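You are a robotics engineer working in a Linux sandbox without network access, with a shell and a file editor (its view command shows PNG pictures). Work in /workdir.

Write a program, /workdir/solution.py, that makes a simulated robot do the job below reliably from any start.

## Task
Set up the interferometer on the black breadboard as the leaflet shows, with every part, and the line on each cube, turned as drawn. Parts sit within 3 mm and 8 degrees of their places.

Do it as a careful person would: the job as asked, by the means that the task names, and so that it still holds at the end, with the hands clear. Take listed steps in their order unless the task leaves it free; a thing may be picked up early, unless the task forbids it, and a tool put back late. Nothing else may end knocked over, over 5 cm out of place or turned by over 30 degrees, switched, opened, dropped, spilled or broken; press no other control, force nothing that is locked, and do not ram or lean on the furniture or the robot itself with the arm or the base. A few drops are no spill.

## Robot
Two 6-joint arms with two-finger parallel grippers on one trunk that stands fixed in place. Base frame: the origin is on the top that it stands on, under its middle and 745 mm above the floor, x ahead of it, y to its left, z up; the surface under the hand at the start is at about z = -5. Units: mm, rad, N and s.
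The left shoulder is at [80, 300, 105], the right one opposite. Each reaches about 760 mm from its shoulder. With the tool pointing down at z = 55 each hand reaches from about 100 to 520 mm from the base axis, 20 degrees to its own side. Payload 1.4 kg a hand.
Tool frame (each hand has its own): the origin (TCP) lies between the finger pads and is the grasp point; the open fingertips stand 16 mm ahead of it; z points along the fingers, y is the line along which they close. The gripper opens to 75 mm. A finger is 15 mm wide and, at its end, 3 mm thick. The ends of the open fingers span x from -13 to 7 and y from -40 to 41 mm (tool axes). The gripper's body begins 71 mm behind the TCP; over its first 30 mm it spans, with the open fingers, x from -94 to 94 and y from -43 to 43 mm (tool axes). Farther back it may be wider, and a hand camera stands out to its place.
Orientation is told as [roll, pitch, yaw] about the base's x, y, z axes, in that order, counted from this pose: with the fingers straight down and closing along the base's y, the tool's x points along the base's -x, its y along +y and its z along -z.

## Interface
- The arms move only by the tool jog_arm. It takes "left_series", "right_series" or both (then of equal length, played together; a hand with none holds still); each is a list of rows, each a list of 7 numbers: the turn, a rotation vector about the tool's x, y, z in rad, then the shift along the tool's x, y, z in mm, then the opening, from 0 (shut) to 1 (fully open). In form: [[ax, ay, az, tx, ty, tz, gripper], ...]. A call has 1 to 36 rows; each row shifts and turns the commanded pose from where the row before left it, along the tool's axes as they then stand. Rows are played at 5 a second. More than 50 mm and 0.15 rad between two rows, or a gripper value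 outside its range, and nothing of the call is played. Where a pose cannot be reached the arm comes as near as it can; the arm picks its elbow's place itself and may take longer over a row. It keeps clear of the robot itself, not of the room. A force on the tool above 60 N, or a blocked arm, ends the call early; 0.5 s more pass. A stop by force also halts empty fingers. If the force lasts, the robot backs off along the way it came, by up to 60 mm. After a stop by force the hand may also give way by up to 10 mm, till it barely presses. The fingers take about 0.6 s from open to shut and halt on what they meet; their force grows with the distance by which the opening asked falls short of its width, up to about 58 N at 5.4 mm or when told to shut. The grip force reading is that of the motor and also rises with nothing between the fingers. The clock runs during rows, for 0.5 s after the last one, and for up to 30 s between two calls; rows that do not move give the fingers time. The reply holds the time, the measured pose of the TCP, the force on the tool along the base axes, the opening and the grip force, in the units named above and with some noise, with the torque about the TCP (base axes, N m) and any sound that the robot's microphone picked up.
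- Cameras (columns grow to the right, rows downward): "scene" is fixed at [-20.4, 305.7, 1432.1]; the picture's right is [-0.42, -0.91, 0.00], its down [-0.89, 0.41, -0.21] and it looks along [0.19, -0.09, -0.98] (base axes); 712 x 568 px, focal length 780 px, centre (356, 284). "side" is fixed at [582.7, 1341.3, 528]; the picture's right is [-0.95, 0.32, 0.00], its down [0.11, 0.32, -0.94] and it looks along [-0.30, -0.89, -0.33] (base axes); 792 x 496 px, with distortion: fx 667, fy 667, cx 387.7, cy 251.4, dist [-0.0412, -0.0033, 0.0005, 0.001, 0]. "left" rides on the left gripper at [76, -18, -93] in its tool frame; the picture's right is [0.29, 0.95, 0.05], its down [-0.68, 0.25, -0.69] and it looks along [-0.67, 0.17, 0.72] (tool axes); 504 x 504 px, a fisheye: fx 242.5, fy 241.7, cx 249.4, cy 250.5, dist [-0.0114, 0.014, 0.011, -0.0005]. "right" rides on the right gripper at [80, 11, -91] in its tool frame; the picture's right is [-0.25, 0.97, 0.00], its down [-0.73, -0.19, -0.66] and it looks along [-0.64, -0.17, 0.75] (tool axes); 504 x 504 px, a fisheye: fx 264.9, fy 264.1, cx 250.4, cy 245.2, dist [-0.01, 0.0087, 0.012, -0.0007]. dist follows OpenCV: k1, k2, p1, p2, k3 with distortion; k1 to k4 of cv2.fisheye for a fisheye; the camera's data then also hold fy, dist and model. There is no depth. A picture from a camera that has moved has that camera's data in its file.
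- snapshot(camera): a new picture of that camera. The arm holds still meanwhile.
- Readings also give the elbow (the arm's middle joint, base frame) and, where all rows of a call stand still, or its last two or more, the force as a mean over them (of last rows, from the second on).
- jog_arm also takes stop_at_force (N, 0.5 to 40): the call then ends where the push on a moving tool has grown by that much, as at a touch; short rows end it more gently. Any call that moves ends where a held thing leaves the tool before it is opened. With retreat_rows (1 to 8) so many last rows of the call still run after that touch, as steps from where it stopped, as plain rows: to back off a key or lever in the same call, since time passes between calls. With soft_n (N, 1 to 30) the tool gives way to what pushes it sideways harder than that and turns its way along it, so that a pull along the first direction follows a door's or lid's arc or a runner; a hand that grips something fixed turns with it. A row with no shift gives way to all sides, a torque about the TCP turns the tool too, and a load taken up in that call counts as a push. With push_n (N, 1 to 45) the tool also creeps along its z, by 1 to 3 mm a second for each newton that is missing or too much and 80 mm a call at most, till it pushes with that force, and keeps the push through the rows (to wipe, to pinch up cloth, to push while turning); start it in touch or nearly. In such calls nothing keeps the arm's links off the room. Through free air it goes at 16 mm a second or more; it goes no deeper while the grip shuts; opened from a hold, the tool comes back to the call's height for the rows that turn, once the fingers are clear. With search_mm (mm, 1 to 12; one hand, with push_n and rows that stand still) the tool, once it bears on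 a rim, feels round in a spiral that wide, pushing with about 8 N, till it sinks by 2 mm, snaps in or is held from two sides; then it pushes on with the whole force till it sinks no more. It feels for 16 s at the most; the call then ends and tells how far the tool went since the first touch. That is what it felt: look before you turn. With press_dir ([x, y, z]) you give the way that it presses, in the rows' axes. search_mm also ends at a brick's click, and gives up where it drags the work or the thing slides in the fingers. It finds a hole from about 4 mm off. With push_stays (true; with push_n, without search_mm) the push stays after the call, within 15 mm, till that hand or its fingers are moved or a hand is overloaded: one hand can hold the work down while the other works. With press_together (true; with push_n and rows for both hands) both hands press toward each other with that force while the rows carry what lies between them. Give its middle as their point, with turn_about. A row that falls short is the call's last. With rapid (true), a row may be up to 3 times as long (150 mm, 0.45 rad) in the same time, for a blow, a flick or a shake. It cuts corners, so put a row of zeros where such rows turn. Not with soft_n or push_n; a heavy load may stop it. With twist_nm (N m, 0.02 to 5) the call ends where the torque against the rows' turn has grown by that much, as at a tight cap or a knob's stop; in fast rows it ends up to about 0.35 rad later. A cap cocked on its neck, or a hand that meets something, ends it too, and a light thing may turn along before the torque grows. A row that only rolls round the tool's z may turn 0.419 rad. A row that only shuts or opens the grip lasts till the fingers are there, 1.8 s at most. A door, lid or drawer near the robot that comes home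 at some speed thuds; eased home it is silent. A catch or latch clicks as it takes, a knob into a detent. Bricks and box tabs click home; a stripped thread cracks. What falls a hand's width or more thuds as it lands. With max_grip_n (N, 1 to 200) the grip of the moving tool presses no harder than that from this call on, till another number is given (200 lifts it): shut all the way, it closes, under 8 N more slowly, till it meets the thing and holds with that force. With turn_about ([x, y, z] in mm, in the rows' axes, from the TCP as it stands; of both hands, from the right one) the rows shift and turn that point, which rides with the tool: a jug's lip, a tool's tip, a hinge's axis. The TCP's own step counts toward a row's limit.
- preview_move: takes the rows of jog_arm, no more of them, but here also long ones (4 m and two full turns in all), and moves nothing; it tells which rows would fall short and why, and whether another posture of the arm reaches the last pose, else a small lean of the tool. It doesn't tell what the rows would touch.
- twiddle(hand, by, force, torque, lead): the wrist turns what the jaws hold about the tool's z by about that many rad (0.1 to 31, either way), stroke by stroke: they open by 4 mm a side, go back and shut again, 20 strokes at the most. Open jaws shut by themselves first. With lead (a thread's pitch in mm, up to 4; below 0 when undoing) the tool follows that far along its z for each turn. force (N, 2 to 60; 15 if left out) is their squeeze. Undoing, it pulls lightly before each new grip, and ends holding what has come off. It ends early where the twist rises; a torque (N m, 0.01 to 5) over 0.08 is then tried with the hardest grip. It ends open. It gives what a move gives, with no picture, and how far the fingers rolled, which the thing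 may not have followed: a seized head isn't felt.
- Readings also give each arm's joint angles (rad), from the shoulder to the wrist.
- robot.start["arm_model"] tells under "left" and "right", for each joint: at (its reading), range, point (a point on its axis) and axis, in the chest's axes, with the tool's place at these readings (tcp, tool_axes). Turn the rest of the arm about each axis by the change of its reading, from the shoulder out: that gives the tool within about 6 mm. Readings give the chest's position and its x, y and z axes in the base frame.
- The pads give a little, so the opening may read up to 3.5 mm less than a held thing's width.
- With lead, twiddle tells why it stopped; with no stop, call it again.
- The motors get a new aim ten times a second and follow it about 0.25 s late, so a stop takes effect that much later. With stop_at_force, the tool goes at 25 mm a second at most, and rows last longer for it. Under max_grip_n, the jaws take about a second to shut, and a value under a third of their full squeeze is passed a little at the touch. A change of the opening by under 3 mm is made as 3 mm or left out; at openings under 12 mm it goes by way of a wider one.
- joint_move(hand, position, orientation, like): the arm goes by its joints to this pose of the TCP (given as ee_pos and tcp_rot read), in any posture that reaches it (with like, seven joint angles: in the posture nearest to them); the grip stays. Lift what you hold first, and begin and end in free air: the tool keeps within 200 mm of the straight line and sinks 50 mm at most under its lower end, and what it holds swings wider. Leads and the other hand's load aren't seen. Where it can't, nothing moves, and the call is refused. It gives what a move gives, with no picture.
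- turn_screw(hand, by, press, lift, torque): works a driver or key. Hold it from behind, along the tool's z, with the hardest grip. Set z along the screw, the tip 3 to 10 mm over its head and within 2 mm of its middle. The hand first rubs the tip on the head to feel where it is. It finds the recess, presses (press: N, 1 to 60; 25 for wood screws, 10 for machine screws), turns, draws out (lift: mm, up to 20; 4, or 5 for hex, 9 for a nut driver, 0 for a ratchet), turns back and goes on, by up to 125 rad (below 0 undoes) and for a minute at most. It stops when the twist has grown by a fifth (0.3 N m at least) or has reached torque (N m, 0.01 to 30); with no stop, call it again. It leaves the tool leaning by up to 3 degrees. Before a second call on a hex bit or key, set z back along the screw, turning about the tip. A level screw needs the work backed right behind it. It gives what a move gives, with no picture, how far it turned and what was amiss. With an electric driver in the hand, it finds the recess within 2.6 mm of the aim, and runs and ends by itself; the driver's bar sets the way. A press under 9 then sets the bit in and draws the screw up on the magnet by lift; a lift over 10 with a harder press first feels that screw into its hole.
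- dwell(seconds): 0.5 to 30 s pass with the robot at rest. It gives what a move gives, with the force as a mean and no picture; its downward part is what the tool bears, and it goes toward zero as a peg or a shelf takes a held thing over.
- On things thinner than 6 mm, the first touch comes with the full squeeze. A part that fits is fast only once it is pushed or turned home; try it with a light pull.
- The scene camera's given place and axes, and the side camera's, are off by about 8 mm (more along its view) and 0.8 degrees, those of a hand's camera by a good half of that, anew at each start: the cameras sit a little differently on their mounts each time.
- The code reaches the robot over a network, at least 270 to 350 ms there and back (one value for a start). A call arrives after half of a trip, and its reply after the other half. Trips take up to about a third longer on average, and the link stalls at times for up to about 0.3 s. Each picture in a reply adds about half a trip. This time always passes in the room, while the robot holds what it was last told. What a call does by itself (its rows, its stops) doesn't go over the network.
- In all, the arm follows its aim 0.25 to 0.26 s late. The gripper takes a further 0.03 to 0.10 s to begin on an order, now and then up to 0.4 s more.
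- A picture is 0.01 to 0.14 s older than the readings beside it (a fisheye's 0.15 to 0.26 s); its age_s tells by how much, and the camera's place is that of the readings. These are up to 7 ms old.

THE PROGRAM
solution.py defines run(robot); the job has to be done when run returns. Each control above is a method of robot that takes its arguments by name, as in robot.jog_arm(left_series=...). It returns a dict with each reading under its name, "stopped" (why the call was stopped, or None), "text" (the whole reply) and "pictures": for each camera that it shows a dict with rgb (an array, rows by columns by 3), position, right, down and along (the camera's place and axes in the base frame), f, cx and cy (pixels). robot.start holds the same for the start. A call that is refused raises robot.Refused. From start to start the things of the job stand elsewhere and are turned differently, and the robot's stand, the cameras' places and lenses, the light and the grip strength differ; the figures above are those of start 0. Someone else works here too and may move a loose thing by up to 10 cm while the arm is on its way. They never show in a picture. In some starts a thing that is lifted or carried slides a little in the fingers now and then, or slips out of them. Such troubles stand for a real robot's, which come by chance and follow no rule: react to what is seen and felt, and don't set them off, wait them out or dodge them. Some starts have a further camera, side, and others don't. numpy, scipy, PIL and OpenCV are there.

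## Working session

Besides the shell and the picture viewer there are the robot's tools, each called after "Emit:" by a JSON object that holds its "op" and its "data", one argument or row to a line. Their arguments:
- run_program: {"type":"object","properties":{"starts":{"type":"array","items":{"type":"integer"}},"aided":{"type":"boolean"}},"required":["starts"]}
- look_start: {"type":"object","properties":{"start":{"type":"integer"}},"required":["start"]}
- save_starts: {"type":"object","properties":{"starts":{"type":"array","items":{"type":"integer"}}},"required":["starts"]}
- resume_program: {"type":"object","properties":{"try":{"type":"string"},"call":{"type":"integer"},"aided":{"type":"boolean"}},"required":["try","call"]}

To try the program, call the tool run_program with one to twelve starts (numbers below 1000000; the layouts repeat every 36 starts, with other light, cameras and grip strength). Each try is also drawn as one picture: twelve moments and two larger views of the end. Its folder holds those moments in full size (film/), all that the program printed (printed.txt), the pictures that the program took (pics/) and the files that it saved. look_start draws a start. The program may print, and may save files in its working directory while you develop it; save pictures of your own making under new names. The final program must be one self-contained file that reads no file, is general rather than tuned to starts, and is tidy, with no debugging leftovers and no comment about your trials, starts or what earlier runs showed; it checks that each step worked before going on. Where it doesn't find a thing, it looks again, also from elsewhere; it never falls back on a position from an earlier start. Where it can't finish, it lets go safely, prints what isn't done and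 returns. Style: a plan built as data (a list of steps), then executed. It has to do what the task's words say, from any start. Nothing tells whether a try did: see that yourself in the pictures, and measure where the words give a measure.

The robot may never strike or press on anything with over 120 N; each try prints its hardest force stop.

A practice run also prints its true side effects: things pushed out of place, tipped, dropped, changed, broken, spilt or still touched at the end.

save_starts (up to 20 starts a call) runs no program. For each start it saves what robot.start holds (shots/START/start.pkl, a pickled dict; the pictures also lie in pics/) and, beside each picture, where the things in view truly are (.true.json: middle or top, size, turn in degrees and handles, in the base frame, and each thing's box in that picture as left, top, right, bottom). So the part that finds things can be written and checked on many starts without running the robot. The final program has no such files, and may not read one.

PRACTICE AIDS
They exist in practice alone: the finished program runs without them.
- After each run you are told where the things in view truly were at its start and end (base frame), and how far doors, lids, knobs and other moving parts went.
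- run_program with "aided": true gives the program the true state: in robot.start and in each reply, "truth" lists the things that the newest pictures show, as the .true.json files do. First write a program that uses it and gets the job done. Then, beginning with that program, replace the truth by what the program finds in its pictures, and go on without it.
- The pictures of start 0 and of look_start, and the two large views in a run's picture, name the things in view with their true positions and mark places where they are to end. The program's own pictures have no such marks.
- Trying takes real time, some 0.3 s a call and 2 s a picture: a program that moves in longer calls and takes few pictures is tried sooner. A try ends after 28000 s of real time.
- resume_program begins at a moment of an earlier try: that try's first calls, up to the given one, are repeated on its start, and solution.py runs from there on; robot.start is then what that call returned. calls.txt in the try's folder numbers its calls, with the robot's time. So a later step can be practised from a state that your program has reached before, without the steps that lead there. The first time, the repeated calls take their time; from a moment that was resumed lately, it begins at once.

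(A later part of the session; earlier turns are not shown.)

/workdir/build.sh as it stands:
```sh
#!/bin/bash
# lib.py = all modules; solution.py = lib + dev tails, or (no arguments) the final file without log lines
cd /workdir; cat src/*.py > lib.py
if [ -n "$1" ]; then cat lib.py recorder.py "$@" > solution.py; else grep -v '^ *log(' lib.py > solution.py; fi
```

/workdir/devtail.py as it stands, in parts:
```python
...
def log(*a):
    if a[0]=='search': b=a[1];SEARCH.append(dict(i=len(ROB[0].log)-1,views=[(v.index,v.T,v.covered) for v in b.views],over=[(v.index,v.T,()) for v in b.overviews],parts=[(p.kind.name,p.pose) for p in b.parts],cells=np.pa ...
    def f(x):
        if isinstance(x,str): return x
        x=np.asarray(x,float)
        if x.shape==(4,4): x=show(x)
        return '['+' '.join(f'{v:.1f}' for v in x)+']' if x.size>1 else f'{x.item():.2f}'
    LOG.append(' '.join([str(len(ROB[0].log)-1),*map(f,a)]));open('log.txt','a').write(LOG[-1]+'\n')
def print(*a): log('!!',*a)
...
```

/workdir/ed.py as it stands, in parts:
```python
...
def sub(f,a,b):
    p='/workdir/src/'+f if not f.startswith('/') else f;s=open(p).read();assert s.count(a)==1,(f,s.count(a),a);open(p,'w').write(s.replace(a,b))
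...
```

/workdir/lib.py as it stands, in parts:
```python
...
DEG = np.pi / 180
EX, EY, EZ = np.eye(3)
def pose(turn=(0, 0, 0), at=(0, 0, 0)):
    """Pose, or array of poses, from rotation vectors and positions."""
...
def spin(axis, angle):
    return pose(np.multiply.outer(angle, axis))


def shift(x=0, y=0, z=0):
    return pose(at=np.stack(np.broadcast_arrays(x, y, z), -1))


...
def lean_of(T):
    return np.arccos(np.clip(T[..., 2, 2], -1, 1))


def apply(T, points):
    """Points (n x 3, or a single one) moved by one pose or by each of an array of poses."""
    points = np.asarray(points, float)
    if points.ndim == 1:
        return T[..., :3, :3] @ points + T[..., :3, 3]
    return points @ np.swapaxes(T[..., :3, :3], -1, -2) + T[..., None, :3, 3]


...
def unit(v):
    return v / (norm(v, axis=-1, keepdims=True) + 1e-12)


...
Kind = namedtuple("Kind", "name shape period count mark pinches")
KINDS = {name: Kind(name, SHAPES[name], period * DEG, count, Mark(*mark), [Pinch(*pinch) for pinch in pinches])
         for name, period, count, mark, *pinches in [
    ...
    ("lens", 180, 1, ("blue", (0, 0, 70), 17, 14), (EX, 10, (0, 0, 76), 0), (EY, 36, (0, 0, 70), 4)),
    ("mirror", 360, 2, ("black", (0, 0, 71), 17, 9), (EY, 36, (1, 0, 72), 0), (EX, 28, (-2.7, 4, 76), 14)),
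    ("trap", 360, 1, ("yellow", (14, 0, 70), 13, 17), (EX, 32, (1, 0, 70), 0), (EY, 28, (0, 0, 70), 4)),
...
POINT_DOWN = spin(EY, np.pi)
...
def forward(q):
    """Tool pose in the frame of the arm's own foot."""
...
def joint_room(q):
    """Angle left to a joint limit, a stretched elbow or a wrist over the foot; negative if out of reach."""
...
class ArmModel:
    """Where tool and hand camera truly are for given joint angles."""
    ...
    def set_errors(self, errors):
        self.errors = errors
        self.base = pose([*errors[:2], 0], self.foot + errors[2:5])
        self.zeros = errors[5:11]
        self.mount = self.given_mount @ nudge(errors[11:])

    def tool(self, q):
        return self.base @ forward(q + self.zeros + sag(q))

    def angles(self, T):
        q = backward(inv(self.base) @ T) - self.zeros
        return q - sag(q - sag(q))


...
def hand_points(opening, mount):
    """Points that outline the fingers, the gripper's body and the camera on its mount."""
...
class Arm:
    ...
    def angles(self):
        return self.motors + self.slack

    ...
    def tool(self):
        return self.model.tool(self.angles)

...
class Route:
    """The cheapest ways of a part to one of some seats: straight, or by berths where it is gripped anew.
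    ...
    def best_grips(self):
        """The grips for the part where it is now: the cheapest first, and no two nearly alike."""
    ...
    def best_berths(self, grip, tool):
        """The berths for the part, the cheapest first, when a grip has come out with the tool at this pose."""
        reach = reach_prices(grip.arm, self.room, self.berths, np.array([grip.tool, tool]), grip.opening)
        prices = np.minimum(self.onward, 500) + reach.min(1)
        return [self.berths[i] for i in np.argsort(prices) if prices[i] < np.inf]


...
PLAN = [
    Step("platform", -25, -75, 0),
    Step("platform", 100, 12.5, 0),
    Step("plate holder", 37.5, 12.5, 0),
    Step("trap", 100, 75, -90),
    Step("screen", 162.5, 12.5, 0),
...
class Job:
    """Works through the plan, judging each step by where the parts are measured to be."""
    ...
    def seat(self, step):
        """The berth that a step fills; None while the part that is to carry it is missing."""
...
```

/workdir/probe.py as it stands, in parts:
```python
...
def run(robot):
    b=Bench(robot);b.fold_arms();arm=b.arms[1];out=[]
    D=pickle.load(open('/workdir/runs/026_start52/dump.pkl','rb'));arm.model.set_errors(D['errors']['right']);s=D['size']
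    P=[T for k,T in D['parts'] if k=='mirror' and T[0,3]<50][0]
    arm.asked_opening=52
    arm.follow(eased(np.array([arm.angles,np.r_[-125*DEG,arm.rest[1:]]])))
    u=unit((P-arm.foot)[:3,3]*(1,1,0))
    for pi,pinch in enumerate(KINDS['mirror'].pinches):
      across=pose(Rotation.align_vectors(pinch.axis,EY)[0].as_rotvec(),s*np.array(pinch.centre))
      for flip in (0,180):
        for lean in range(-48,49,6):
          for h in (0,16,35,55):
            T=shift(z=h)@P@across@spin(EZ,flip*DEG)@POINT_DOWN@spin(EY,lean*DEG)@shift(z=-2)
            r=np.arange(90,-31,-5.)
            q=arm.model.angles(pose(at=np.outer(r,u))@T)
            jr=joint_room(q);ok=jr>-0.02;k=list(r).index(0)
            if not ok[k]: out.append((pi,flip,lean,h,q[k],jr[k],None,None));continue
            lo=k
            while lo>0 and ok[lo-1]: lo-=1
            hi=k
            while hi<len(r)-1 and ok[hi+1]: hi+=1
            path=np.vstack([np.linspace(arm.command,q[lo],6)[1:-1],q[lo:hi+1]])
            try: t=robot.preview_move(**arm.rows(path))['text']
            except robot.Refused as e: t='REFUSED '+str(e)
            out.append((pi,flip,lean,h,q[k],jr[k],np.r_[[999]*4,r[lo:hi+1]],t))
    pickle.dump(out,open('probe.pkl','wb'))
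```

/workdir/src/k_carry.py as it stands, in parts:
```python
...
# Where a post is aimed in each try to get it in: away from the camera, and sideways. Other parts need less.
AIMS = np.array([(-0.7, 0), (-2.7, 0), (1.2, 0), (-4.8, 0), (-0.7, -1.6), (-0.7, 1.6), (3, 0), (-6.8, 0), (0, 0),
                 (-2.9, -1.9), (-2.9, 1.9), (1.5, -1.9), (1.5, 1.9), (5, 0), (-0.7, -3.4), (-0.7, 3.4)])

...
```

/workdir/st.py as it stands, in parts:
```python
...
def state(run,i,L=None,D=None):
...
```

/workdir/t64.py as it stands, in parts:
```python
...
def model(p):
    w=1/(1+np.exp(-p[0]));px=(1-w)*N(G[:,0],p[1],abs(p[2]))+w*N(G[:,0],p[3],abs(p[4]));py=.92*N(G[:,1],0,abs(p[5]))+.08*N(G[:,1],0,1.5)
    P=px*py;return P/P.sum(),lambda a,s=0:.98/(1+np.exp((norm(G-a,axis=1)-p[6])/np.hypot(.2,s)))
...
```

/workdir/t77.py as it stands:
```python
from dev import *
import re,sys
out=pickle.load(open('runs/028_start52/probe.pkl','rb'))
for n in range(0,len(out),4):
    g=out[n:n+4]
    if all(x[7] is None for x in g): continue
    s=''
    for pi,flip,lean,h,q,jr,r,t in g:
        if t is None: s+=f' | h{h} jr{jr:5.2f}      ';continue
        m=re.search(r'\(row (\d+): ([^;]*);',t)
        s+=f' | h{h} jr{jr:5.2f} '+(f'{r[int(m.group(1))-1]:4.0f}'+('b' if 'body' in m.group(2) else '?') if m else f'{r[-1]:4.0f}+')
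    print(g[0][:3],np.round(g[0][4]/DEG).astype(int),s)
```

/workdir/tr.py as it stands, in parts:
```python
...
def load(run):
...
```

View /workdir/v/a.png

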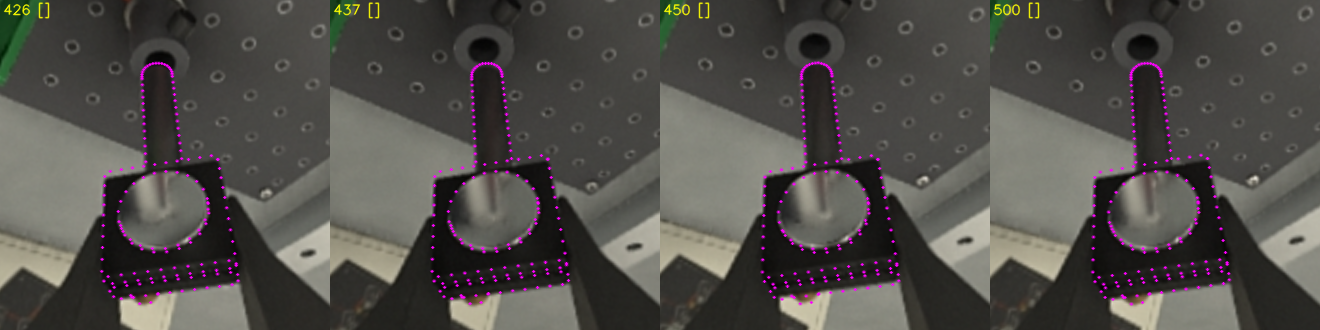

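```bash
cd /workdir; cat src/f_match.py; sed -n 140,175p src/i_bench.py
```

```text
# ---------------------------------------------------------------- fitting shapes to pictures

def visible_features(shape, size, T, view, coarseness=0.03):
    """What the view sees of the shape at T: edge points, their normals in the picture, skin by paint."""
    eye = apply(inv(T), view.T[:3, 3]) / size
    mesh = coarseness * 1.5 ** np.round(np.log(norm(eye)) / np.log(1.5))
    points, along, skin = shape.seen_from(*mesh * np.round(eye / mesh))
    points = apply(T, points * size)
    step = unit(view.project(points + 0.5 * along @ T[:3, :3].T) - view.project(points))
    return points, np.c_[-step[:, 1], step[:, 0]], {paint: apply(T, p * size) for paint, p in skin.items()}


def doubled(normals):
    return np.stack([normals[..., 0] ** 2 - normals[..., 1] ** 2, 2 * normals[..., 0] * normals[..., 1]], -1)


def paint_shares(skin, view):
    """Each telling paint with its share of the verdict."""
    weights = {paint: len(points) ** 0.3 for paint, points in skin.items() if paint in view.paints}
    return [(paint, weight / sum(weights.values())) for paint, weight in weights.items()]


def verdict(edge, paint):
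    return np.maximum(edge + 0.15, 0) / 1.15 * (0.1 + 0.9 * paint ** 1.5)


def match(shape, size, poses, views):
    """How well the views show the shape, from 0 to 1, at each of some poses that differ little."""
    poses = poses.reshape(-1, 4, 4)
    middle = poses[norm(poses - poses.mean(0), axis=(1, 2)).argmin()]
    total, weight = np.zeros(len(poses)), np.zeros(len(poses))
    for view in views:
        points, normals, skin = visible_features(shape, size, middle, view, 0.12)
        if len(points) < 5:
            continue
        to_camera = np.float32(inv(view.T) @ poses @ inv(middle))

        def pixels(p):
            return view.lens.project(np.float32(p) @ np.swapaxes(to_camera[:, :3, :3], 1, 2) + to_camera[:, None, :3, 3])

        at = pixels(points)
        shown = sample(view.valid, at).mean(1)
        edge = np.sum(sample(view.edges, at) * doubled(normals), 2).mean(1) / (shown + 0.02)
        paint, known = 0.01, 0.02
        for name, share in paint_shares(skin, view):
            at = pixels(skin[name])
            paint += share * sample(view.paints[name], at).mean(1) / 255
            known += share * sample(view.valid, at).mean(1)
        total += shown * verdict(edge, paint / known)
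        weight += shown
    return total / np.maximum(weight, 0.3)


def outline_match(shape, size, T, views):
    """The share of the shape's edges that lie right on edges in the views."""
    hits, count = 0, 5
    for view in views:
        points, normals, _ = visible_features(shape, size, T, view)
        found, weight = nearest_edges(view, points, normals, 2)
        hits += weight @ np.exp(-np.sum((found - view.project(points)) ** 2, 1))
        count += view.shows(points).sum()
    return hits / count


def nearest_edges(view, points, normals, reach):
    """Look along each normal for the picture's edge: its pixel, and a weight from 0 to 1."""
    steps = np.arange(-reach - 0.5, reach + 0.6, 0.5)
    start = view.project(points)
    line = start[:, None] + normals[:, None] * steps[:, None]
    across = doubled(normals)[:, None]
    strength = np.sqrt(np.maximum(np.sum(sample(view.tensor(), line, cv2.INTER_CUBIC)[..., :2] * across, 2), 0))
    clear = np.sum(sample(view.edges, line) * across, 2)[:, 1:-1]
    peak = (strength[:, 1:-1] >= strength[:, :-2]) & (strength[:, 1:-1] > strength[:, 2:])
    merit = peak * np.maximum(clear, 0) * strength[:, 1:-1] ** 0.3 * np.exp(-(steps[1:-1] / reach) ** 2)
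    rows, best = np.arange(len(points)), merit.argmax(1)
    fine = np.clip(peak_offset(*[strength[rows, best + k] for k in range(3)]), -0.5, 0.5)
    weight = (merit[rows, best] > 0) * ramp(clear[rows, best], 0.15, 0.8)
    return start + normals * (steps[best + 1] + 0.5 * fine)[:, None], weight


def refine(shape, size, T, views, freedom, frame=None, reaches=(4, 3, 2, 2, 1.5, 1.5)):
    """Move the pose T until the shape's edges lie on those in the views.

    freedom holds the expected error of T: turns about and shifts along the axes of frame.
    """
    frame = pose(at=T[:3, 3]) if frame is None else frame
    freedom, x = np.asarray(freedom, float), np.zeros(6)

    def moved(x):
        return frame @ nudge(x * freedom) @ inv(frame) @ T

    for reach in reaches:
        now = moved(x)
        trials = moved(x + np.vstack([np.zeros(6), 0.01 * np.eye(6)])) @ inv(now)
        A, b = np.eye(6), -x
        for view in views:
            points, normals, _ = visible_features(shape, size, now, view)
            if len(points) < 5:
                continue
            found, weight = nearest_edges(view, points, normals, reach)
            gaps = np.sum((view.project(apply(trials, points)) - found) * normals, 2)
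            J = (gaps[1:] - gaps[0]) / 0.01
            weight = weight / (1 + (gaps[0] / (0.4 * reach)) ** 2)
            A, b = A + (J * weight) @ J.T, b - J @ (weight * gaps[0])
        x = x + np.linalg.solve(A, b)
    return moved(x)


        sightings = [(arm.hand, q, seen) for arm, q, _, seen in taken if seen]
        self.arms = [arm for arm in self.arms if sum(hand == arm.hand for hand, _, _ in sightings) >= 6]
        if not self.arms:
            raise Trouble("the hands' cameras don't make out the breadboard")
        board, size, misfit = calibrate({arm.hand: arm.model for arm in self.arms}, sightings, self.board, self.size)
        if misfit > 4:
            raise Trouble("the arms' readings don't agree with their pictures")
        self.scene_pose = fuse(self.scene_pose, SCENE_NOISE, board @ rescaled(from_above.camera, size), from_above.spread)
        for view in self.overviews:
            view.T = self.scene_pose
        for arm, q, view, _ in taken:
            view.T = arm.model.tool(q) @ arm.model.mount
            self.views += [view] if arm in self.arms else []
        self.set_board(board, size)

    @cached_property
    def work_area(self):
        """The cells on the table that an arm can reach."""
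        table = cv2.morphologyEx(np.uint8(self.backdrop[1] == 0), cv2.MORPH_CLOSE, disc(130),
                                 borderType=cv2.BORDER_REPLICATE)
        reach = np.min([norm(CELLS[..., :2] - arm.foot[:2, 3], axis=-1) for arm in self.arms], 0)
        return (((cv2.dilate(table, disc(60)) > 0) | (reach < 200)) & (reach < 700)
                & (self.backdrop[0] < 2 * BOARD_THICK))

    def survey(self, points, times, least):
        """Take close pictures until no further one would show at least so many points that lack some."""
        points = np.float32(points)
        shown, eyes = (np.concatenate(c) for c in zip(*[arm.would_see(arm.viewpoints, points) for arm in self.arms]))
        owners = [(arm, q) for arm in self.arms for q in arm.viewpoints]
        worth = shown * sight(eyes, points) * ramp(norm(points - eyes, axis=2), 440, 230)
        directions = unit(points - eyes)
        lacking, chosen = np.full(len(points), times), []

        def count(seen, direction):
            lacking[seen] -= 1
            worth[(np.einsum("vpk,pk->vp", directions, direction) > 0.93) & seen] = 0
```

```bash
cd /workdir && cat > t79.py <<'E'
import glob,collections,sys
C=collections.Counter();K=collections.defaultdict(list)
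for f in sorted(sum([glob.glob(f'runs/{p}_*/log.txt') for p in sys.argv[1:]],[])):
    n=None;row=[]
    for l in open(f):
        w=l.split()
        if len(w)<2: continue
        if w[1]=='==': name=' '.join(w[2:4]) if w[3]=='holder' else w[2]
        if w[1]=='berth':
            if n: C['fail']+=1;row.append(f'F{n}')
            n=0 if float(w[3])>25 else None
        if w[1]=='MISS' and n is not None: n+=1
        if w[1]=='!!': n=None
        if w[1]=='look' and n is not None: C[n]+=1;K[name].append(n);row.append(n);n=None
    print(f[5:16],row)
print(sorted(C.items(),key=str))
for k,v in K.items(): print(k,v)
E
python3 t79.py 025 026 029; python3 t79.py 021 022 023 024 | tail -9; grep -n AIMS src_021/k_carry.py | head -1
```

```text
025_start46 [1, 0, 0, 0, 0, 0, 0, 7, 1]
025_start49 [0, 0, 2, 4, 0, 0, 'F16', 0, 0, 0]
025_start52 [0, 2, 0, 3, 1, 0, 0, 0, 0, 0]
025_start53 [0, 5, 0, 0, 0, 0, 2, 2, 0]
026_start49 [0, 1, 0, 0, 1, 1, 0, 0, 0, 0]
026_start52 [0, 0, 0, 0, 0, 0, 0, 2, 0, 0]
026_start54 [0, 0, 0, 0, 0, 0, 2, 0, 2, 0]
026_start55 [0, 0, 0, 1, 0, 0, 2, 0, 0]
029_start56 [0, 0, 1, 0, 2, 3, 0, 0, 0, 0]
029_start57 [0, 0, 2, 0, 0, 1, 0, 2, 2]
029_start59 [0, 0, 1, 0, 0, 0, 0, 10, 0]
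029_start88 [0, 0, 2, 0, 0, 0, 0, 0, 4, 'F16', 5, 1]
[('fail', 2), (0, 83), (1, 11), (10, 1), (2, 13), (3, 2), (4, 2), (5, 2), (7, 1)]
laser [1, 0, 0, 0, 2, 0, 0, 0, 0, 2, 0, 0, 2, 0, 4]
mirror [0, 1, 0, 0, 0, 0, 0, 0, 0, 0, 0, 2, 0, 0, 0, 0, 2, 2, 10, 0, 5, 1]
platform [0, 0, 0, 2, 0, 0, 0, 0, 1, 0, 0, 0, 0, 0, 0, 1, 0, 0, 0, 0, 0, 0, 2]
plate holder [0, 0, 0, 5, 0, 0, 0, 1, 0, 1, 1, 0]
trap [0, 2, 3, 1, 0, 0, 0, 0, 0, 0, 2, 0, 0, 0]
screen [0, 4, 0, 0, 0, 0, 1, 0, 0, 0, 0, 3, 0, 0, 0, 0, 0]
lens [7, 0, 2, 1, 2, 0, 2, 0, 0, 0, 0, 0]
024_start45 [7, 0, 0, 4, 0, 1, 0, 0, 12, 0]
[('fail', 3), (0, 106), (1, 34), (12, 1), (2, 7), (3, 10), (4, 1), (5, 1), (6, 1), (7, 2), (8, 1)]
mirror [0, 0, 2, 0, 0, 1, 0, 2, 0, 1, 0, 1, 0, 0, 3, 0, 0, 5, 1, 1, 0, 1, 0, 0, 0, 0, 1, 1, 0, 0, 0, 0, 0, 0, 1, 0]
platform [0, 0, 0, 1, 3, 0, 0, 0, 1, 0, 0, 3, 1, 0, 0, 0, 1, 0, 0, 0, 1, 1, 0, 3, 1, 0, 0, 3, 0, 8, 1, 3, 7, 4]
laser [1, 0, 0, 3, 1, 0, 1, 0, 2, 0, 0, 2, 0, 1, 1, 3, 0, 0, 1, 0, 0, 12, 0]
plate holder [0, 1, 0, 0, 1, 0, 1, 1, 0, 0, 0, 0, 0, 0, 0, 0, 0]
trap [0, 0, 3, 0, 0, 0, 0, 0, 7, 0, 0, 1, 0, 0, 0, 2, 1, 0, 0]
screen [1, 1, 0, 1, 0, 0, 0, 0, 0, 0, 0, 0, 0, 0, 0, 3, 0, 0]
lens [1, 0, 2, 0, 0, 0, 0, 0, 1, 0, 0, 0, 2, 0, 6, 0, 0]
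5:AIMS = [(0, 0), (-1.2, 0), (1.2, 0), (-3, 0), (3, 0), (0, 1.2), (0, -1.2), (-4.8, 0), (4.8, 0), (0, 0),
```

```bash
cd /workdir && cat > t80.py <<'E'
from dev import *
from scipy.optimize import least_squares
np.set_printoptions(precision=1,suppress=True,linewidth=200)
B,OK,mount=pickle.load(open('b/self.pkl','rb'))
q=B.mean(1);q=q[forward(q)[:,2,3]+105>68];OK=OK[forward(OK)[:,2,3]+105>68][::3]
H=hand_points(75.5,mount);H=np.vstack([H[:42],H[74:]])
def seg(p,a,b):
    t=np.clip(np.sum((p-a)*(b-a),-1)/np.sum((b-a)**2,-1),0,1);return norm(p-a-t[...,None]*(b-a),axis=-1)
def f(x,q,each=False):
    T=forward(q*[0,1,1,1,1,1]);a=np.array([20.,0,0]);u=np.c_[np.sin(q[:,1]),0*q[:,1],np.cos(q[:,1])]
    c=apply(T,x[:3]);P=apply(T,H)
    d=[seg(c,a+x[4]*u,a+264*u)-x[3], seg(P,np.array([0,0,-105.]),np.array([0,0,x[5]])).min(1)-x[6], seg(P,a,(a+264*u)[:,None]).min(1)-x[7],norm(c-np.array([x[8],0,x[9]]),axis=1)-x[10]]
    return np.array(d) if each else np.min(d,0)
r=least_squares(lambda x:np.r_[f(x,q),np.minimum(f(x,OK),0)],np.r_[mount[:3,3],60,0,-10,53,40,20,0,65],loss='soft_l1',f_scale=3)
e=f(r.x,q);print(len(q),r.x,e.std(),np.percentile(e,[2,10,50,90,98]),np.bincount(f(r.x,q,1).argmin(0)))
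D=pickle.load(open('runs/026_start52/dump.pkl','rb'));m=ArmModel((60,-300,105),mount);m.set_errors(D['errors']['right']);s=D['size']
P=[T for k,T in D['parts'] if k=='mirror' and T[0,3]<50][0];u=unit((P[:3,3]-(60,-300,0))*(1,1,0))
for ang in (0,-22):
  across=pose(EZ*ang*DEG,s*np.array([1.7,0,72]))
  for lean in range(-18,37,6):
    print(ang,lean,end=' ')
    for h,o in ((0,0),(14,0),(30,0),(42,0),(42,25),(55,40)):
        Q=m.angles(pose(at=h*EZ+o*u)@P@across@spin(EZ,np.pi)@POINT_DOWN@spin(EY,lean*DEG)@shift(z=-2))
        d=f(r.x,Q[None],1)[:,0];print(f'| {joint_room(Q):5.2f} {d.min():4.0f}({d.argmin()})',end=' ')
    print(np.round(Q/DEG))
E
python3 t80.py
```

```text
150 [  74.5   15.9 -122.6   64.9   69.7   -0.    54.5   43.    20.9   41.2   55.2] 7.244040837580791 [-7.2 -4.1  0.1 10.8 23.9] [ 34   2 101  13]
0 -18 |  0.02  -30(1) |  0.02  -24(1) |  0.02  -17(2) |  0.02  -13(2) |  0.11    4(2) |  0.11   22(2) [-113.  -34.   37.   82.  -14.   51.]
0 -12 |  0.06  -26(2) |  0.06  -24(2) |  0.06  -20(2) |  0.04  -16(2) |  0.11    4(2) |  0.10   22(2) [-119.  -31.   35.   82.   -8.   46.]
0 -6 |  0.10  -27(2) |  0.10  -24(2) |  0.08  -21(2) |  0.03  -18(2) |  0.09    4(2) |  0.07   21(2) [-124.  -27.   34.   84.   -3.   41.]
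0 0 |  0.14  -25(2) |  0.12  -24(2) |  0.06  -21(2) |  0.02  -19(2) |  0.07    4(2) |  0.04   21(2) [-128.  -23.   32.   85.    1.   37.]
0 6 |  0.16  -23(2) |  0.11  -22(2) |  0.04  -21(2) | -0.00  -19(2) |  0.04    5(2) |  0.01   22(2) [-132.  -19.   31.   87.    5.   34.]
0 12 |  0.15  -21(2) |  0.09  -21(2) |  0.02  -20(2) | -0.03  -18(2) |  0.01    5(2) | -0.02   22(2) [-135.  -14.   29.   89.    8.   30.]
0 18 |  0.11  -18(2) |  0.06  -19(2) | -0.00  -19(2) | -0.05  -17(2) | -0.02    6(2) | -0.06   23(2) [-137.   -9.   28.   91.   10.   27.]
0 24 |  0.07  -16(2) |  0.04  -18(2) | -0.03  -18(2) | -0.08  -16(2) | -0.06    7(2) | -0.10   23(2) [-139.   -5.   27.   94.   13.   25.]
0 30 |  0.04  -14(2) |  0.02  -16(2) | -0.05  -17(2) | -0.10  -15(2) | -0.09    8(2) | -0.14   22(2) [-141.   -0.   26.   96.   14.   22.]
0 36 |  0.02  -13(2) | -0.01  -15(2) | -0.08  -16(2) | -0.13  -15(2) | -0.12    7(2) | -0.17   21(2) [-142.    4.   25.   98.   16.   19.]
-22 -18 |  0.03  -39(2) |  0.03  -38(2) | -0.01  -32(2) | -0.05  -27(2) |  0.03   -5(2) |  0.02   13(2) [-112.  -31.   35.   87.  -17.   75.]
-22 -12 |  0.05  -36(2) |  0.05  -34(2) |  0.02  -32(2) | -0.02  -28(2) |  0.05   -5(2) |  0.03   13(2) [-119.  -30.   35.   86.  -10.   68.]
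-22 -6 |  0.07  -33(2) |  0.07  -30(2) |  0.03  -28(2) | -0.01  -26(2) |  0.05   -3(2) |  0.03   14(2) [-126.  -28.   34.   86.   -4.   61.]
-22 0 |  0.10  -30(2) |  0.09  -26(2) |  0.03  -24(2) | -0.01  -21(2) |  0.04   -0(2) |  0.02   16(2) [-132.  -26.   34.   87.    1.   55.]
-22 6 |  0.08  -28(2) |  0.08  -23(2) |  0.02  -19(2) | -0.02  -18(2) |  0.03    3(2) |  0.01   19(2) [-137.  -23.   33.   88.    6.   50.]
-22 12 | -0.01  -26(2) | -0.01  -21(2) | -0.01  -16(2) | -0.04  -15(2) |  0.01    6(2) | -0.02   22(2) [-142.  -19.   33.   89.   10.   45.]
-22 18 | -0.08  -24(2) | -0.08  -20(2) | -0.08  -14(2) | -0.08  -13(2) | -0.01    9(2) | -0.04   24(2) [-145.  -15.   32.   90.   14.   41.]
-22 24 | -0.14  -23(2) | -0.14  -19(2) | -0.13  -14(2) | -0.13  -11(2) | -0.05    9(2) | -0.07   24(2) [-148.  -11.   32.   92.   17.   37.]
-22 30 | -0.18  -21(2) | -0.18  -18(2) | -0.18  -15(2) | -0.18  -12(2) | -0.09    8(2) | -0.10   22(2) [-151.   -7.   32.   93.   20.   33.]
-22 36 | -0.22  -20(2) | -0.21  -18(2) | -0.21  -15(2) | -0.21  -13(2) | -0.13    7(2) | -0.13   20(2) [-153.   -2.   32.   95.   22.   29.]
```

```bash
cd /workdir && sed -i "s/for pi,pinch in enumerate(KINDS\['mirror'\].pinches):/for pi,pinch in enumerate([Pinch(unit(np.array([-14.7,35,0])),38,(1.7,0,72),0)]):/" probe.py && cat lib.py probe.py > solution.py
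```

```text
(no output)
```

Emit:
{"op": "run_program", "data": {
  "starts": [52],
  "aided": true
}}

```text
start 52: the program ran to its end; ended at 23 s after 34 calls; force stops 0; side effects: none; picture: runs/030_start52/film.png
truly, at the start (base frame, mm): diode laser middle [424.0, -38.0, 42.0], turned -43.0 degrees; expander lens middle [423.0, -264.0, 43.0], turned 28.0 degrees; cube platform middle [135.0, 108.0, 31.0], turned 76.0 degrees; cube platform middle [405.0, -128.0, 31.0], turned -58.0 degrees; steering mirror middle [-9.0, -388.0, 43.0], turned 103.0 degrees; steering mirror middle [428.0, -320.0, 43.0], turned -139.0 degrees; phase plate holder middle [180.0, 48.0, 30.0], turned -66.0 degrees; fringe screen middle [365.0, 169.0, 50.0], turned -43.0 degrees; beam trap middle [258.0, 250.0, 41.0], turned -12.0 degrees; beam splitter cube middle [114.0, -144.0, 12.0], turned 149.0 degrees; beam splitter cube middle [459.0, -156.0, 12.0], turned 160.0 degrees; phase plate middle [202.0, -418.0, 27.0], turned 125.0 degrees; post stand middle [365.0, 169.0, 14.0], turned -96.0 degrees; post stand middle [259.0, -308.0, 24.0], turned 73.0 degrees; phase plate stand middle [202.0, -418.0, 8.0], turned -55.0 degrees; leaflet middle [614.0, -98.0, 126.0], turned -100.0 degrees
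truly, at the end (base frame, mm): diode laser middle [424.0, -38.0, 42.0], turned -43.0 degrees; expander lens middle [423.0, -264.0, 43.0], turned 28.0 degrees; cube platform middle [135.0, 108.0, 31.0], turned 76.0 degrees; cube platform middle [405.0, -128.0, 31.0], turned -58.0 degrees; steering mirror middle [-9.0, -388.0, 43.0], turned 103.0 degrees; steering mirror middle [428.0, -320.0, 43.0], turned -139.0 degrees; phase plate holder middle [180.0, 48.0, 30.0], turned -66.0 degrees; fringe screen middle [365.0, 169.0, 50.0], turned -43.0 degrees; beam trap middle [258.0, 250.0, 41.0], turned -12.0 degrees; beam splitter cube middle [114.0, -144.0, 12.0], turned 149.0 degrees; beam splitter cube middle [459.0, -156.0, 12.0], turned 160.0 degrees; phase plate middle [202.0, -418.0, 27.0], turned 125.0 degrees; lamp puck middle [197.0, -585.0, 16.0], turned -79.0 degrees
```

```bash
cd /workdir && ./build.sh devtail.py && sed -i 's/028_start52/030_start52/' t77.py && python3 t77.py; sed -n 1,60p src/g_search.py
```

```text
(0, 0, 48) [  2 -21  70  88 -22 -26]  | h0 jr-0.01  999b | h16 jr-0.11       | h35 jr-0.22       | h55 jr-0.32      
(0, 180, -18) [-113  -49   54   74   -8   28]  | h0 jr-0.00   15b | h16 jr 0.01    5b | h35 jr 0.02    0b | h55 jr 0.02   -5b
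(0, 180, -12) [-118  -43   52   75   -4   24]  | h0 jr 0.06   15b | h16 jr 0.06    5b | h35 jr 0.07    0b | h55 jr 0.04   -5b
(0, 180, -6) [-122  -37   51   75   -1   20]  | h0 jr 0.12    5b | h16 jr 0.12    5b | h35 jr 0.09    0b | h55 jr 0.02    0b
(0, 180, 0) [-125  -31   49   77    1   18]  | h0 jr 0.17    0b | h16 jr 0.13    0b | h35 jr 0.06    5b | h55 jr-0.01    0?
(0, 180, 6) [-127  -24   47   78    3   15]  | h0 jr 0.18    0b | h16 jr 0.11    0b | h35 jr 0.03    5b | h55 jr-0.04      
(0, 180, 12) [-129  -18   45   79    4   13]  | h0 jr 0.15    0b | h16 jr 0.08    0b | h35 jr 0.00    5b | h55 jr-0.08      
(0, 180, 18) [-130  -12   43   81    6   12]  | h0 jr 0.12    0b | h16 jr 0.05    5b | h35 jr-0.03       | h55 jr-0.11      
(0, 180, 24) [-132   -6   42   83    7   10]  | h0 jr 0.09    0b | h16 jr 0.02    5b | h35 jr-0.06       | h55 jr-0.14      
(0, 180, 30) [-132    0   40   85    7    9]  | h0 jr 0.06    0b | h16 jr-0.01   55? | h35 jr-0.09       | h55 jr-0.17      
(0, 180, 36) [-133    5   38   86    8    8]  | h0 jr 0.03   65? | h16 jr-0.04       | h35 jr-0.12       | h55 jr-0.20      
(0, 180, 42) [-134   11   37   88    9    7]  | h0 jr-0.01   15? | h16 jr-0.07       | h35 jr-0.15       | h55 jr-0.23      
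# ---------------------------------------------------------------- finding parts

def scan(kind, size, views, places, count):
    """Those of the places where the views look most as if such a part stood there."""
    paint, (_, _, height), _, reach = kind.mark
    votes, voters = np.zeros(len(places)), np.full(len(places), 1e-9)
    marks = np.float32(places + EZ * size * height)
    for view in views:
        pixels, distance = view.project(marks), norm(marks - view.T[:3, 3], axis=1)
        gaps = cv2.distanceTransform(np.uint8(view.paints[paint] * (1 - view.bare_table) < 75), cv2.DIST_L2, 3)
        weight = sample(view.valid, pixels) * sight(view.T[:3, 3], marks) * (view.lens.focal[0] / distance) ** 2
        votes += weight * (sample(gaps, pixels) * distance / view.lens.focal[0] < reach)
        voters += weight
    places = places[votes > 0.55 * voters]
    scores = np.zeros(len(places))
    tiles = (places[:, :2] // 80) @ (1, 100)
    for here in (tiles == tile for tile in np.unique(tiles)):
        near = nearest_views(views, places[here].mean(0) + EZ * size * height, 3)
        scores[here] = np.max([match(kind.shape, size, pose(at=places[here]) @ turn, near)
                               for turn in standing_turns(kind, 22.5)], 0)
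    return peaks_among(places, scores, 20, count)


def peaks_among(points, scores, apart, count):
    peaks = []
    while len(peaks) < count and scores.max(initial=0) > 0.1:
        peaks.append(points[scores.argmax()])
        scores[norm(points - peaks[-1], axis=1) < apart] = 0
    return peaks


def standing_turns(kind, step=15):
    return spin(EZ, np.arange(0, kind.period - 1e-6, step * DEG))


def lying_turns(poses, size, step):
    yaws = spin(EZ, np.arange(0, 360, step) * DEG)
    return (yaws[:, None] @ rescaled(poses, size)).reshape(-1, 4, 4)


def nearest_views(views, point, count):
    """The views that show a point best, no two from the same direction."""
    def detail(view):
        return sight(view.T[:3, 3], point) ** 0.4 * view.lens.focal[0] / norm(view.T[:3, 3] - point)

    chosen = []
    for view in sorted(filter(detail, views[::-1]), key=detail, reverse=True):
        alike = [unit(view.T[:3, 3] - point) @ unit(other.T[:3, 3] - point) > 0.98 for other in chosen]
        if len(chosen) < count and not any(alike) and view.shows(point + grid(*[(-10, 10)] * 3)).all():
            chosen.append(view)
    return chosen


def best_matches(kind, size, views, turns, places, count=1):
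    """The best (score, pose) pairs among the given turns, each at the best of the places."""
    found = []
    for turn in turns:
        poses = pose(at=places) @ turn
        scores = match(kind.shape, size, poses, views)
        found.append((scores.max(), poses[scores.argmax()]))
```

```bash
cd /workdir && sed -i "s/Pinch(unit(np.array(\[-14.7,35,0\])),38,(1.7,0,72),0)/Pinch(unit(np.array([-25.6,32.9,0])),42,(-3.7,-1,76),0)/; s/range(-48,49,6)/range(-24,37,6)/; s/r=np.arange(90,-31,-5.)/r=np.arange(60,-25,-3.)/" probe.py && cat lib.py probe.py > solution.py
```

```text
(no output)
```

Emit:
{"op": "run_program", "data": {
  "starts": [52],
  "aided": true
}}

```text
start 52: the program ran to its end; ended at 22 s after 31 calls; force stops 0; side effects: none; picture: runs/031_start52/film.png
truly, at the start (base frame, mm): diode laser middle [424.0, -38.0, 42.0], turned -43.0 degrees; expander lens middle [423.0, -264.0, 43.0], turned 28.0 degrees; cube platform middle [135.0, 108.0, 31.0], turned 76.0 degrees; cube platform middle [405.0, -128.0, 31.0], turned -58.0 degrees; steering mirror middle [-9.0, -388.0, 43.0], turned 103.0 degrees; steering mirror middle [428.0, -320.0, 43.0], turned -139.0 degrees; phase plate holder middle [180.0, 48.0, 30.0], turned -66.0 degrees; fringe screen middle [365.0, 169.0, 50.0], turned -43.0 degrees; beam trap middle [258.0, 250.0, 41.0], turned -12.0 degrees; beam splitter cube middle [114.0, -144.0, 12.0], turned 149.0 degrees; beam splitter cube middle [459.0, -156.0, 12.0], turned 160.0 degrees; phase plate middle [202.0, -418.0, 27.0], turned 125.0 degrees; post stand middle [365.0, 169.0, 14.0], turned -96.0 degrees; post stand middle [259.0, -308.0, 24.0], turned 73.0 degrees; phase plate stand middle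 [202.0, -418.0, 8.0], turned -55.0 degrees; leaflet middle [614.0, -98.0, 126.0], turned -100.0 degrees
truly, at the end (base frame, mm): diode laser middle [424.0, -38.0, 42.0], turned -43.0 degrees; expander lens middle [423.0, -264.0, 43.0], turned 28.0 degrees; cube platform middle [135.0, 108.0, 31.0], turned 76.0 degrees; cube platform middle [405.0, -128.0, 31.0], turned -58.0 degrees; steering mirror middle [-9.0, -388.0, 43.0], turned 103.0 degrees; steering mirror middle [428.0, -320.0, 43.0], turned -139.0 degrees; phase plate holder middle [180.0, 48.0, 30.0], turned -66.0 degrees; fringe screen middle [365.0, 169.0, 50.0], turned -43.0 degrees; beam trap middle [258.0, 250.0, 41.0], turned -12.0 degrees; beam splitter cube middle [114.0, -144.0, 12.0], turned 149.0 degrees; beam splitter cube middle [459.0, -156.0, 12.0], turned 160.0 degrees; phase plate middle [202.0, -418.0, 27.0], turned 125.0 degrees; lamp puck middle [197.0, -585.0, 16.0], turned -79.0 degrees
```

```bash
cd /workdir && ./build.sh devtail.py && sed -i 's/030_start52/031_start52/' t77.py && python3 t77.py; sed -n 60,126p src/g_search.py
```

```text
(0, 180, -18) [-117  -49   53   73   -3   10]  | h0 jr-0.00   57b | h16 jr 0.01   33b | h35 jr 0.03  -12+ | h55 jr 0.03  -12+
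(0, 180, -12) [-119  -42   51   74   -1    8]  | h0 jr 0.08   36b | h16 jr 0.08   -3b | h35 jr 0.08  -15b | h55 jr 0.06  -21b
(0, 180, -6) [-121  -35   49   75    0    7]  | h0 jr 0.14   21b | h16 jr 0.14   -9b | h35 jr 0.10  -15b | h55 jr 0.02  -15?
(0, 180, 0) [-122  -29   47   76    1    6]  | h0 jr 0.19    0b | h16 jr 0.14  -12b | h35 jr 0.06  -12b | h55 jr-0.01    3?
(0, 180, 6) [-123  -22   45   78    2    5]  | h0 jr 0.17   -6b | h16 jr 0.10  -12b | h35 jr 0.03   -9b | h55 jr-0.05      
(0, 180, 12) [-123  -16   43   80    2    4]  | h0 jr 0.14  -12b | h16 jr 0.07   -9b | h35 jr-0.01    0? | h55 jr-0.09      
(0, 180, 18) [-124  -10   41   82    3    4]  | h0 jr 0.11  -15b | h16 jr 0.04   -9b | h35 jr-0.04       | h55 jr-0.12      
(0, 180, 24) [-124   -4   39   84    3    3]  | h0 jr 0.07  -12b | h16 jr 0.00   -9b | h35 jr-0.08       | h55 jr-0.16      
(0, 180, 30) [-125    2   37   86    4    2]  | h0 jr 0.04  -12b | h16 jr-0.03       | h35 jr-0.11       | h55 jr-0.19      
(0, 180, 36) [-125    7   35   88    4    2]  | h0 jr-0.00   27? | h16 jr-0.07       | h35 jr-0.15       | h55 jr-0.23      
        found.append((scores.max(), poses[scores.argmax()]))
    return sorted(found, key=lambda entry: -entry[0])[:count]


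def patch_round(place, reach, step):
    steps = np.arange(-round(reach / step), round(reach / step) + 1) * step
    offsets = grid(steps, steps, [0])
    return place + offsets[norm(offsets, axis=1) < reach + step / 2]


def fit_resting(kind, size, views, turns, place, reach):
    """Pose of a part that rests within reach of a place, in about one of these turns."""
    fits = [refine(kind.shape, size, T, views, (0, 0, 0.2, 4, 4, 0), pose(at=place), (3, 2, 1.5))
            for _, T in best_matches(kind, size, views, turns, patch_round(place, reach, 2), 3 + len(turns) // 25)]
    return max(fits, key=lambda fit: match(kind.shape, size, fit, views)[0])


def fit_near(kind, size, views, T, reach):
    """Pose of a part that may have been shifted within reach of T, and turned a little."""
    turns = spin(EZ, np.arange(-12, 13, 4) * DEG) @ pose(turn_of(T))
    fits = [refine(kind.shape, size, start, views, (0, 0, 0.1, reach / 3, reach / 3, 0.5), reaches=(3, 2, 1.5, 1.5))
            for _, start in [(0, T)] + best_matches(kind, size, views, turns, patch_round(T[:3, 3], reach, 1), 2)]
    return max(fits, key=lambda fit: outline_match(kind.shape, size, fit, views))


def fit_held(kind, size, view, T, downs, leeway):
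    """Pose, in the tool frame, of a part that was at T and may since have rolled, or slid in one of these directions."""
    moves = nudge(grid(np.arange(-8, 9, 2) * DEG, [0], [0], [0], [0], np.arange(-6, 16, 1.5)))
    fits = []
    for frame in spin(EY, downs):
        starts = frame @ moves @ inv(frame) @ T
        fits += [refine(kind.shape, size, start, [view], (0.015, 0, 0.01, leeway, 0.3, 1.5), frame, (3, 2, 1.5, 1.5))
                 for start in [T, *starts[np.argsort(-match(kind.shape, size, starts, [view]))[:8]]]]
    return max(fits, key=lambda fit: outline_match(kind.shape, size, fit, [view]) * (1 - 0.12 * ramp(norm(fit - T), 1, 6)))


def find_blobs(paint, radius, views, points, odds, count):
    """Those of the points where, given some odds for each, the views best agree on a lump of this paint and radius."""
    votes, voters = np.zeros(len(points)), np.full(len(points), 0.5)
    for view in views:
        sums = cv2.integral(view.paints[paint] * ((view.bare_table == 0) | (paint == "tinge")), sdepth=cv2.CV_32F) / 255
        scale = view.lens.focal[0] / norm(points - view.T[:3, 3], axis=1)
        seen = view.shows(points) & (scale > 0.4) & (scale < 2)
        pixels, scale = view.project(points[seen]), scale[seen]
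        inner, outer = (sample(sums, pixels[:, None] + half[:, None, None] * grid((-1, 1), (-1, 1)), border=cv2.BORDER_REPLICATE)
                        @ (1, -1, -1, 1) / (4 * half ** 2) for half in (radius * scale, 2 * radius * scale))
        votes[seen] += scale * np.maximum(inner - outer, 0) ** 0.3
        voters[seen] += scale
    scores = votes / voters + odds
    points, scores = points[scores > 0.2], scores[scores > 0.2]
    around = KDTree(points).query_ball_point(points, 9)
    return peaks_among(points, scores * [s >= scores[near].max() for s, near in zip(scores, around)], 12, count)


def fit_tumbled(kind, size, views, place):
    """Pose of a part that lies anyhow, with its mark near a place."""
    chance = np.random.default_rng(0)
    turns = pose(Rotation.random(int(350 * kind.period), chance).as_rotvec()) @ pose(at=-size * np.array(kind.mark.centre))
    found = best_matches(kind, size, views, turns, place + grid(*[(-4, 0, 4)] * 3), 60)
    for spread, count in ((1, 40), (0.7, 20), (0.4, 6)):
        trials = [about(place, nudge(chance.normal(0, spread * np.repeat([0.12, 2.5], 3), (250, 6)))) @ T for _, T in found]
        scores = [match(kind.shape, size, poses, views) for poses in trials]
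        found = sorted([(s.max(), poses[s.argmax()]) for s, poses in zip(scores, trials)], key=lambda e: -e[0])[:count]
    fits = [refine(kind.shape, size, T, views, np.repeat([0.1, 3], 3), pose(at=place)) for _, T in found]
    return max(fits, key=lambda fit: outline_match(kind.shape, size, fit, views) * match(kind.shape, size, fit, views)[0])
```

```bash
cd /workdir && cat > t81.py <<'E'
import numpy as np
from scipy.stats import ncx2
g=np.stack(np.meshgrid(np.arange(-10,8,.2),np.arange(-5,5.01,.2)),-1).reshape(-1,2)
def N(m,s): return np.exp(-.5*(((g-m)/s)**2).sum(1))/np.prod(s)
prior=.86*N((-.5,0),(.95,.45))+.14*N((-1,0),(2.6,1.2));prior/=prior.sum()
OLD=np.array([(-0.7, 0), (-2.7, 0), (1.2, 0), (-4.8, 0), (-0.7, -1.6), (-0.7, 1.6), (3, 0), (-6.8, 0), (0, 0),(-2.9, -1.9), (-2.9, 1.9), (1.5, -1.9), (1.5, 1.9), (5, 0), (-0.7, -3.4), (-0.7, 3.4)])
d=np.arange(0,25,.02);Rs=[(.9,.15),(1.25,.45),(1.6,.4)];tab=[ncx2.cdf((R/.4)**2,2,(d/.4)**2) for R,_ in Rs]
def hit(a): r=np.linalg.norm(g-a,axis=1);return np.array([np.interp(r,d,t) for t in tab])
P0=np.array([w*prior for _,w in Rs])
def ev(A):
    P=P0.copy();o=[]
    for a in A: h=hit(a);o.append((P*h).sum());P*=1-h
    return np.round(100*np.array(o),1).tolist(),round(100*P.sum(),2)
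print(ev(OLD))
C=np.stack(np.meshgrid(np.arange(-8,7,.5),np.arange(-4,4.01,.5)),-1).reshape(-1,2);H=np.array([hit(a) for a in C],np.float32)
P=P0.copy();A=[]
for k in range(22):
    i=(H*P).sum((1,2)).argmax();A.append(C[i]);P*=1-H[i]
print(np.array(A).tolist(),ev(A),ev(A[:16])[1])
E
python3 t81.py; grep -n "def unit" -A3 src/a_geometry.py
```

```text
([63.8, 7.3, 12.6, 0.9, 2.0, 1.9, 0.8, 0.2, 3.1, 0.5, 0.5, 0.4, 0.4, 0.2, 0.1, 0.1], np.float64(5.4))
[[-0.5, 0.0], [-1.5, 0.0], [1.0, 0.0], [-2.5, 0.0], [0.0, 0.0], [2.0, 0.0], [-4.5, 0.0], [-1.0, -1.0], [-1.0, 1.0], [0.5, -1.0], [-3.0, 1.5], [0.5, 1.0], [-3.0, -1.5], [3.5, 0.0], [-6.0, 0.0], [2.0, -1.5], [2.0, 1.5], [-2.0, 0.0], [-5.0, -1.5], [-5.0, 1.5], [-1.0, -2.0], [-1.0, 2.0]] ([64.4, 11.2, 10.3, 2.7, 2.2, 1.1, 1.0, 0.9, 0.9, 0.5, 0.5, 0.5, 0.5, 0.4, 0.3, 0.2, 0.2, 0.2, 0.2, 0.2, 0.1, 0.1], np.float64(1.65)) 2.65
83:def unit(v):
84-    return v / (norm(v, axis=-1, keepdims=True) + 1e-12)
85-
86-
```

```bash
cd /workdir && cat > /tmp/e.py <<'E'
from ed import *
sub('k_carry','''AIMS = np.array([(-0.7, 0), (-2.7, 0), (1.2, 0), (-4.8, 0), (-0.7, -1.6), (-0.7, 1.6), (3, 0), (-6.8, 0), (0, 0),
                 (-2.9, -1.9), (-2.9, 1.9), (1.5, -1.9), (1.5, 1.9), (5, 0), (-0.7, -3.4), (-0.7, 3.4)])''',
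'''AIMS = np.array([(-0.5, 0), (1, 0), (-1.8, 0), (-3.2, 0), (-1, 1), (-1, -1), (2.3, 0), (0.5, 1), (0.5, -1), (-4.7, 0),
                 (-3, 1.5), (-3, -1.5), (3.7, 0), (-6.3, 0), (2, 1.5), (2, -1.5), (-1, 2.5), (-1, -2.5)])''')
sub('b_shapes_kit','''(EY, 36, (1, 0, 72), 0), (EX, 28, (-2.7, 4, 76), 14)),''','''(EY, 36, (1, 0, 72), 0), (EX, 28, (-2.7, 4, 76), 14),
     (CORNER_TO_KNOB, 42, (-3.7, -1, 76), 18)),''')
sub('b_shapes_kit','''KINDS = {name''','''CORNER_TO_KNOB = unit(np.array([-25.6, 32.9, 0]))
KINDS = {name''')
E
cat ed.py; PYTHONPATH=. python3 /tmp/e.py; grep -n CORNER_TO src/*.py; grep -n -A1 '^AIMS' src/k_carry.py; ./build.sh devtail.py
cat > t82.py <<'E'
from st import *
b=state('029_start88',690)
p=[p for p in b.parts if p.kind.name=='mirror' and p.pose[0,3]<50][0]
j=Job.__new__(Job);j.bench=b
r=Route(b,p,[j.seat(PLAN[7])])
for g in r.best_grips(): print(g.arm.hand,round(g.price,1),round(g.width),round(lean_of(g.tool)/DEG),np.round(g.arm.model.angles(p.pose@g.tool)/DEG),g.tool[:3,3].round(),[round(x.price) for x in r.best_berths(g,g.tool)[:1]])
E
python3 t82.py
```

```text
import re
def sub(f,a,b):
    p='/workdir/src/'+f if not f.startswith('/') else f;s=open(p).read();assert s.count(a)==1,(f,s.count(a),a);open(p,'w').write(s.replace(a,b))
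def fn(f,name,new):
    """replace def/class block"""
    p='/workdir/src/'+f;L=open(p).read().split('\n')
    ix=[i for i,l in enumerate(L) if re.match(rf'\s*(def|class) {name}\b',l)];assert len(ix)==1,(name,ix);i=ix[0]
    ind=len(L[i])-len(L[i].lstrip());j=i+1
    while j<len(L) and (not L[j].strip() or len(L[j])-len(L[j].lstrip())>ind): j+=1
    k=j
    while not L[j-1].strip(): j-=1
    if new: L[i:j]=new.strip('\n').split('\n')
    else: L[i:k]=[]
    open(p,'w').write('\n'.join(L))
5:AIMS = np.array([(-0.7, 0), (-2.7, 0), (1.2, 0), (-4.8, 0), (-0.7, -1.6), (-0.7, 1.6), (3, 0), (-6.8, 0), (0, 0),
6-                 (-2.9, -1.9), (-2.9, 1.9), (1.5, -1.9), (1.5, 1.9), (5, 0), (-0.7, -3.4), (-0.7, 3.4)])Traceback (most recent call last):
  File "/tmp/e.py", line 2, in <module>
    sub('k_carry','''AIMS = np.array([(-0.7, 0), (-2.7, 0), (1.2, 0), (-4.8, 0), (-0.7, -1.6), (-0.7, 1.6), (3, 0), (-6.8, 0), (0, 0),
    ~~~^^^^^^^^^^^^^^^^^^^^^^^^^^^^^^^^^^^^^^^^^^^^^^^^^^^^^^^^^^^^^^^^^^^^^^^^^^^^^^^^^^^^^^^^^^^^^^^^^^^^^^^^^^^^^^^^^^^^^^^^^^^^^^^
                     (-2.9, -1.9), (-2.9, 1.9), (1.5, -1.9), (1.5, 1.9), (5, 0), (-0.7, -3.4), (-0.7, 3.4)])''',
                     ^^^^^^^^^^^^^^^^^^^^^^^^^^^^^^^^^^^^^^^^^^^^^^^^^^^^^^^^^^^^^^^^^^^^^^^^^^^^^^^^^^^^^^^^^^^
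    '''AIMS = np.array([(-0.5, 0), (1, 0), (-1.8, 0), (-3.2, 0), (-1, 1), (-1, -1), (2.3, 0), (0.5, 1), (0.5, -1), (-4.7, 0),
    ^^^^^^^^^^^^^^^^^^^^^^^^^^^^^^^^^^^^^^^^^^^^^^^^^^^^^^^^^^^^^^^^^^^^^^^^^^^^^^^^^^^^^^^^^^^^^^^^^^^^^^^^^^^^^^^^^^^^^^^^^
                     (-3, 1.5), (-3, -1.5), (3.7, 0), (-6.3, 0), (2, 1.5), (2, -1.5), (-1, 2.5), (-1, -2.5)])''')
                     ^^^^^^^^^^^^^^^^^^^^^^^^^^^^^^^^^^^^^^^^^^^^^^^^^^^^^^^^^^^^^^^^^^^^^^^^^^^^^^^^^^^^^^^^^^^^
  File "/workdir/ed.py", line 3, in sub
    p='/workdir/src/'+f if not f.startswith('/') else f;s=open(p).read();assert s.count(a)==1,(f,s.count(a),a);open(p,'w').write(s.replace(a,b))
                                                          ~~~~^^^
FileNotFoundError: [Errno 2] No such file or directory: '/workdir/src/k_carry'
Traceback (most recent call last):
  File "/workdir/t82.py", line 2, in <module>
    b=state('029_start88',690)
  File "/workdir/st.py", line 7, in state
    S=[s for s in D['search'] if s['i']<=i][-1];r=R0();r.start=L[0][2];b=Bench(r)
      ~~~~~~~~~~~~~~~~~~~~~~~~~~~~~~~~~~~~~^^^^
IndexError: list index out of range
```

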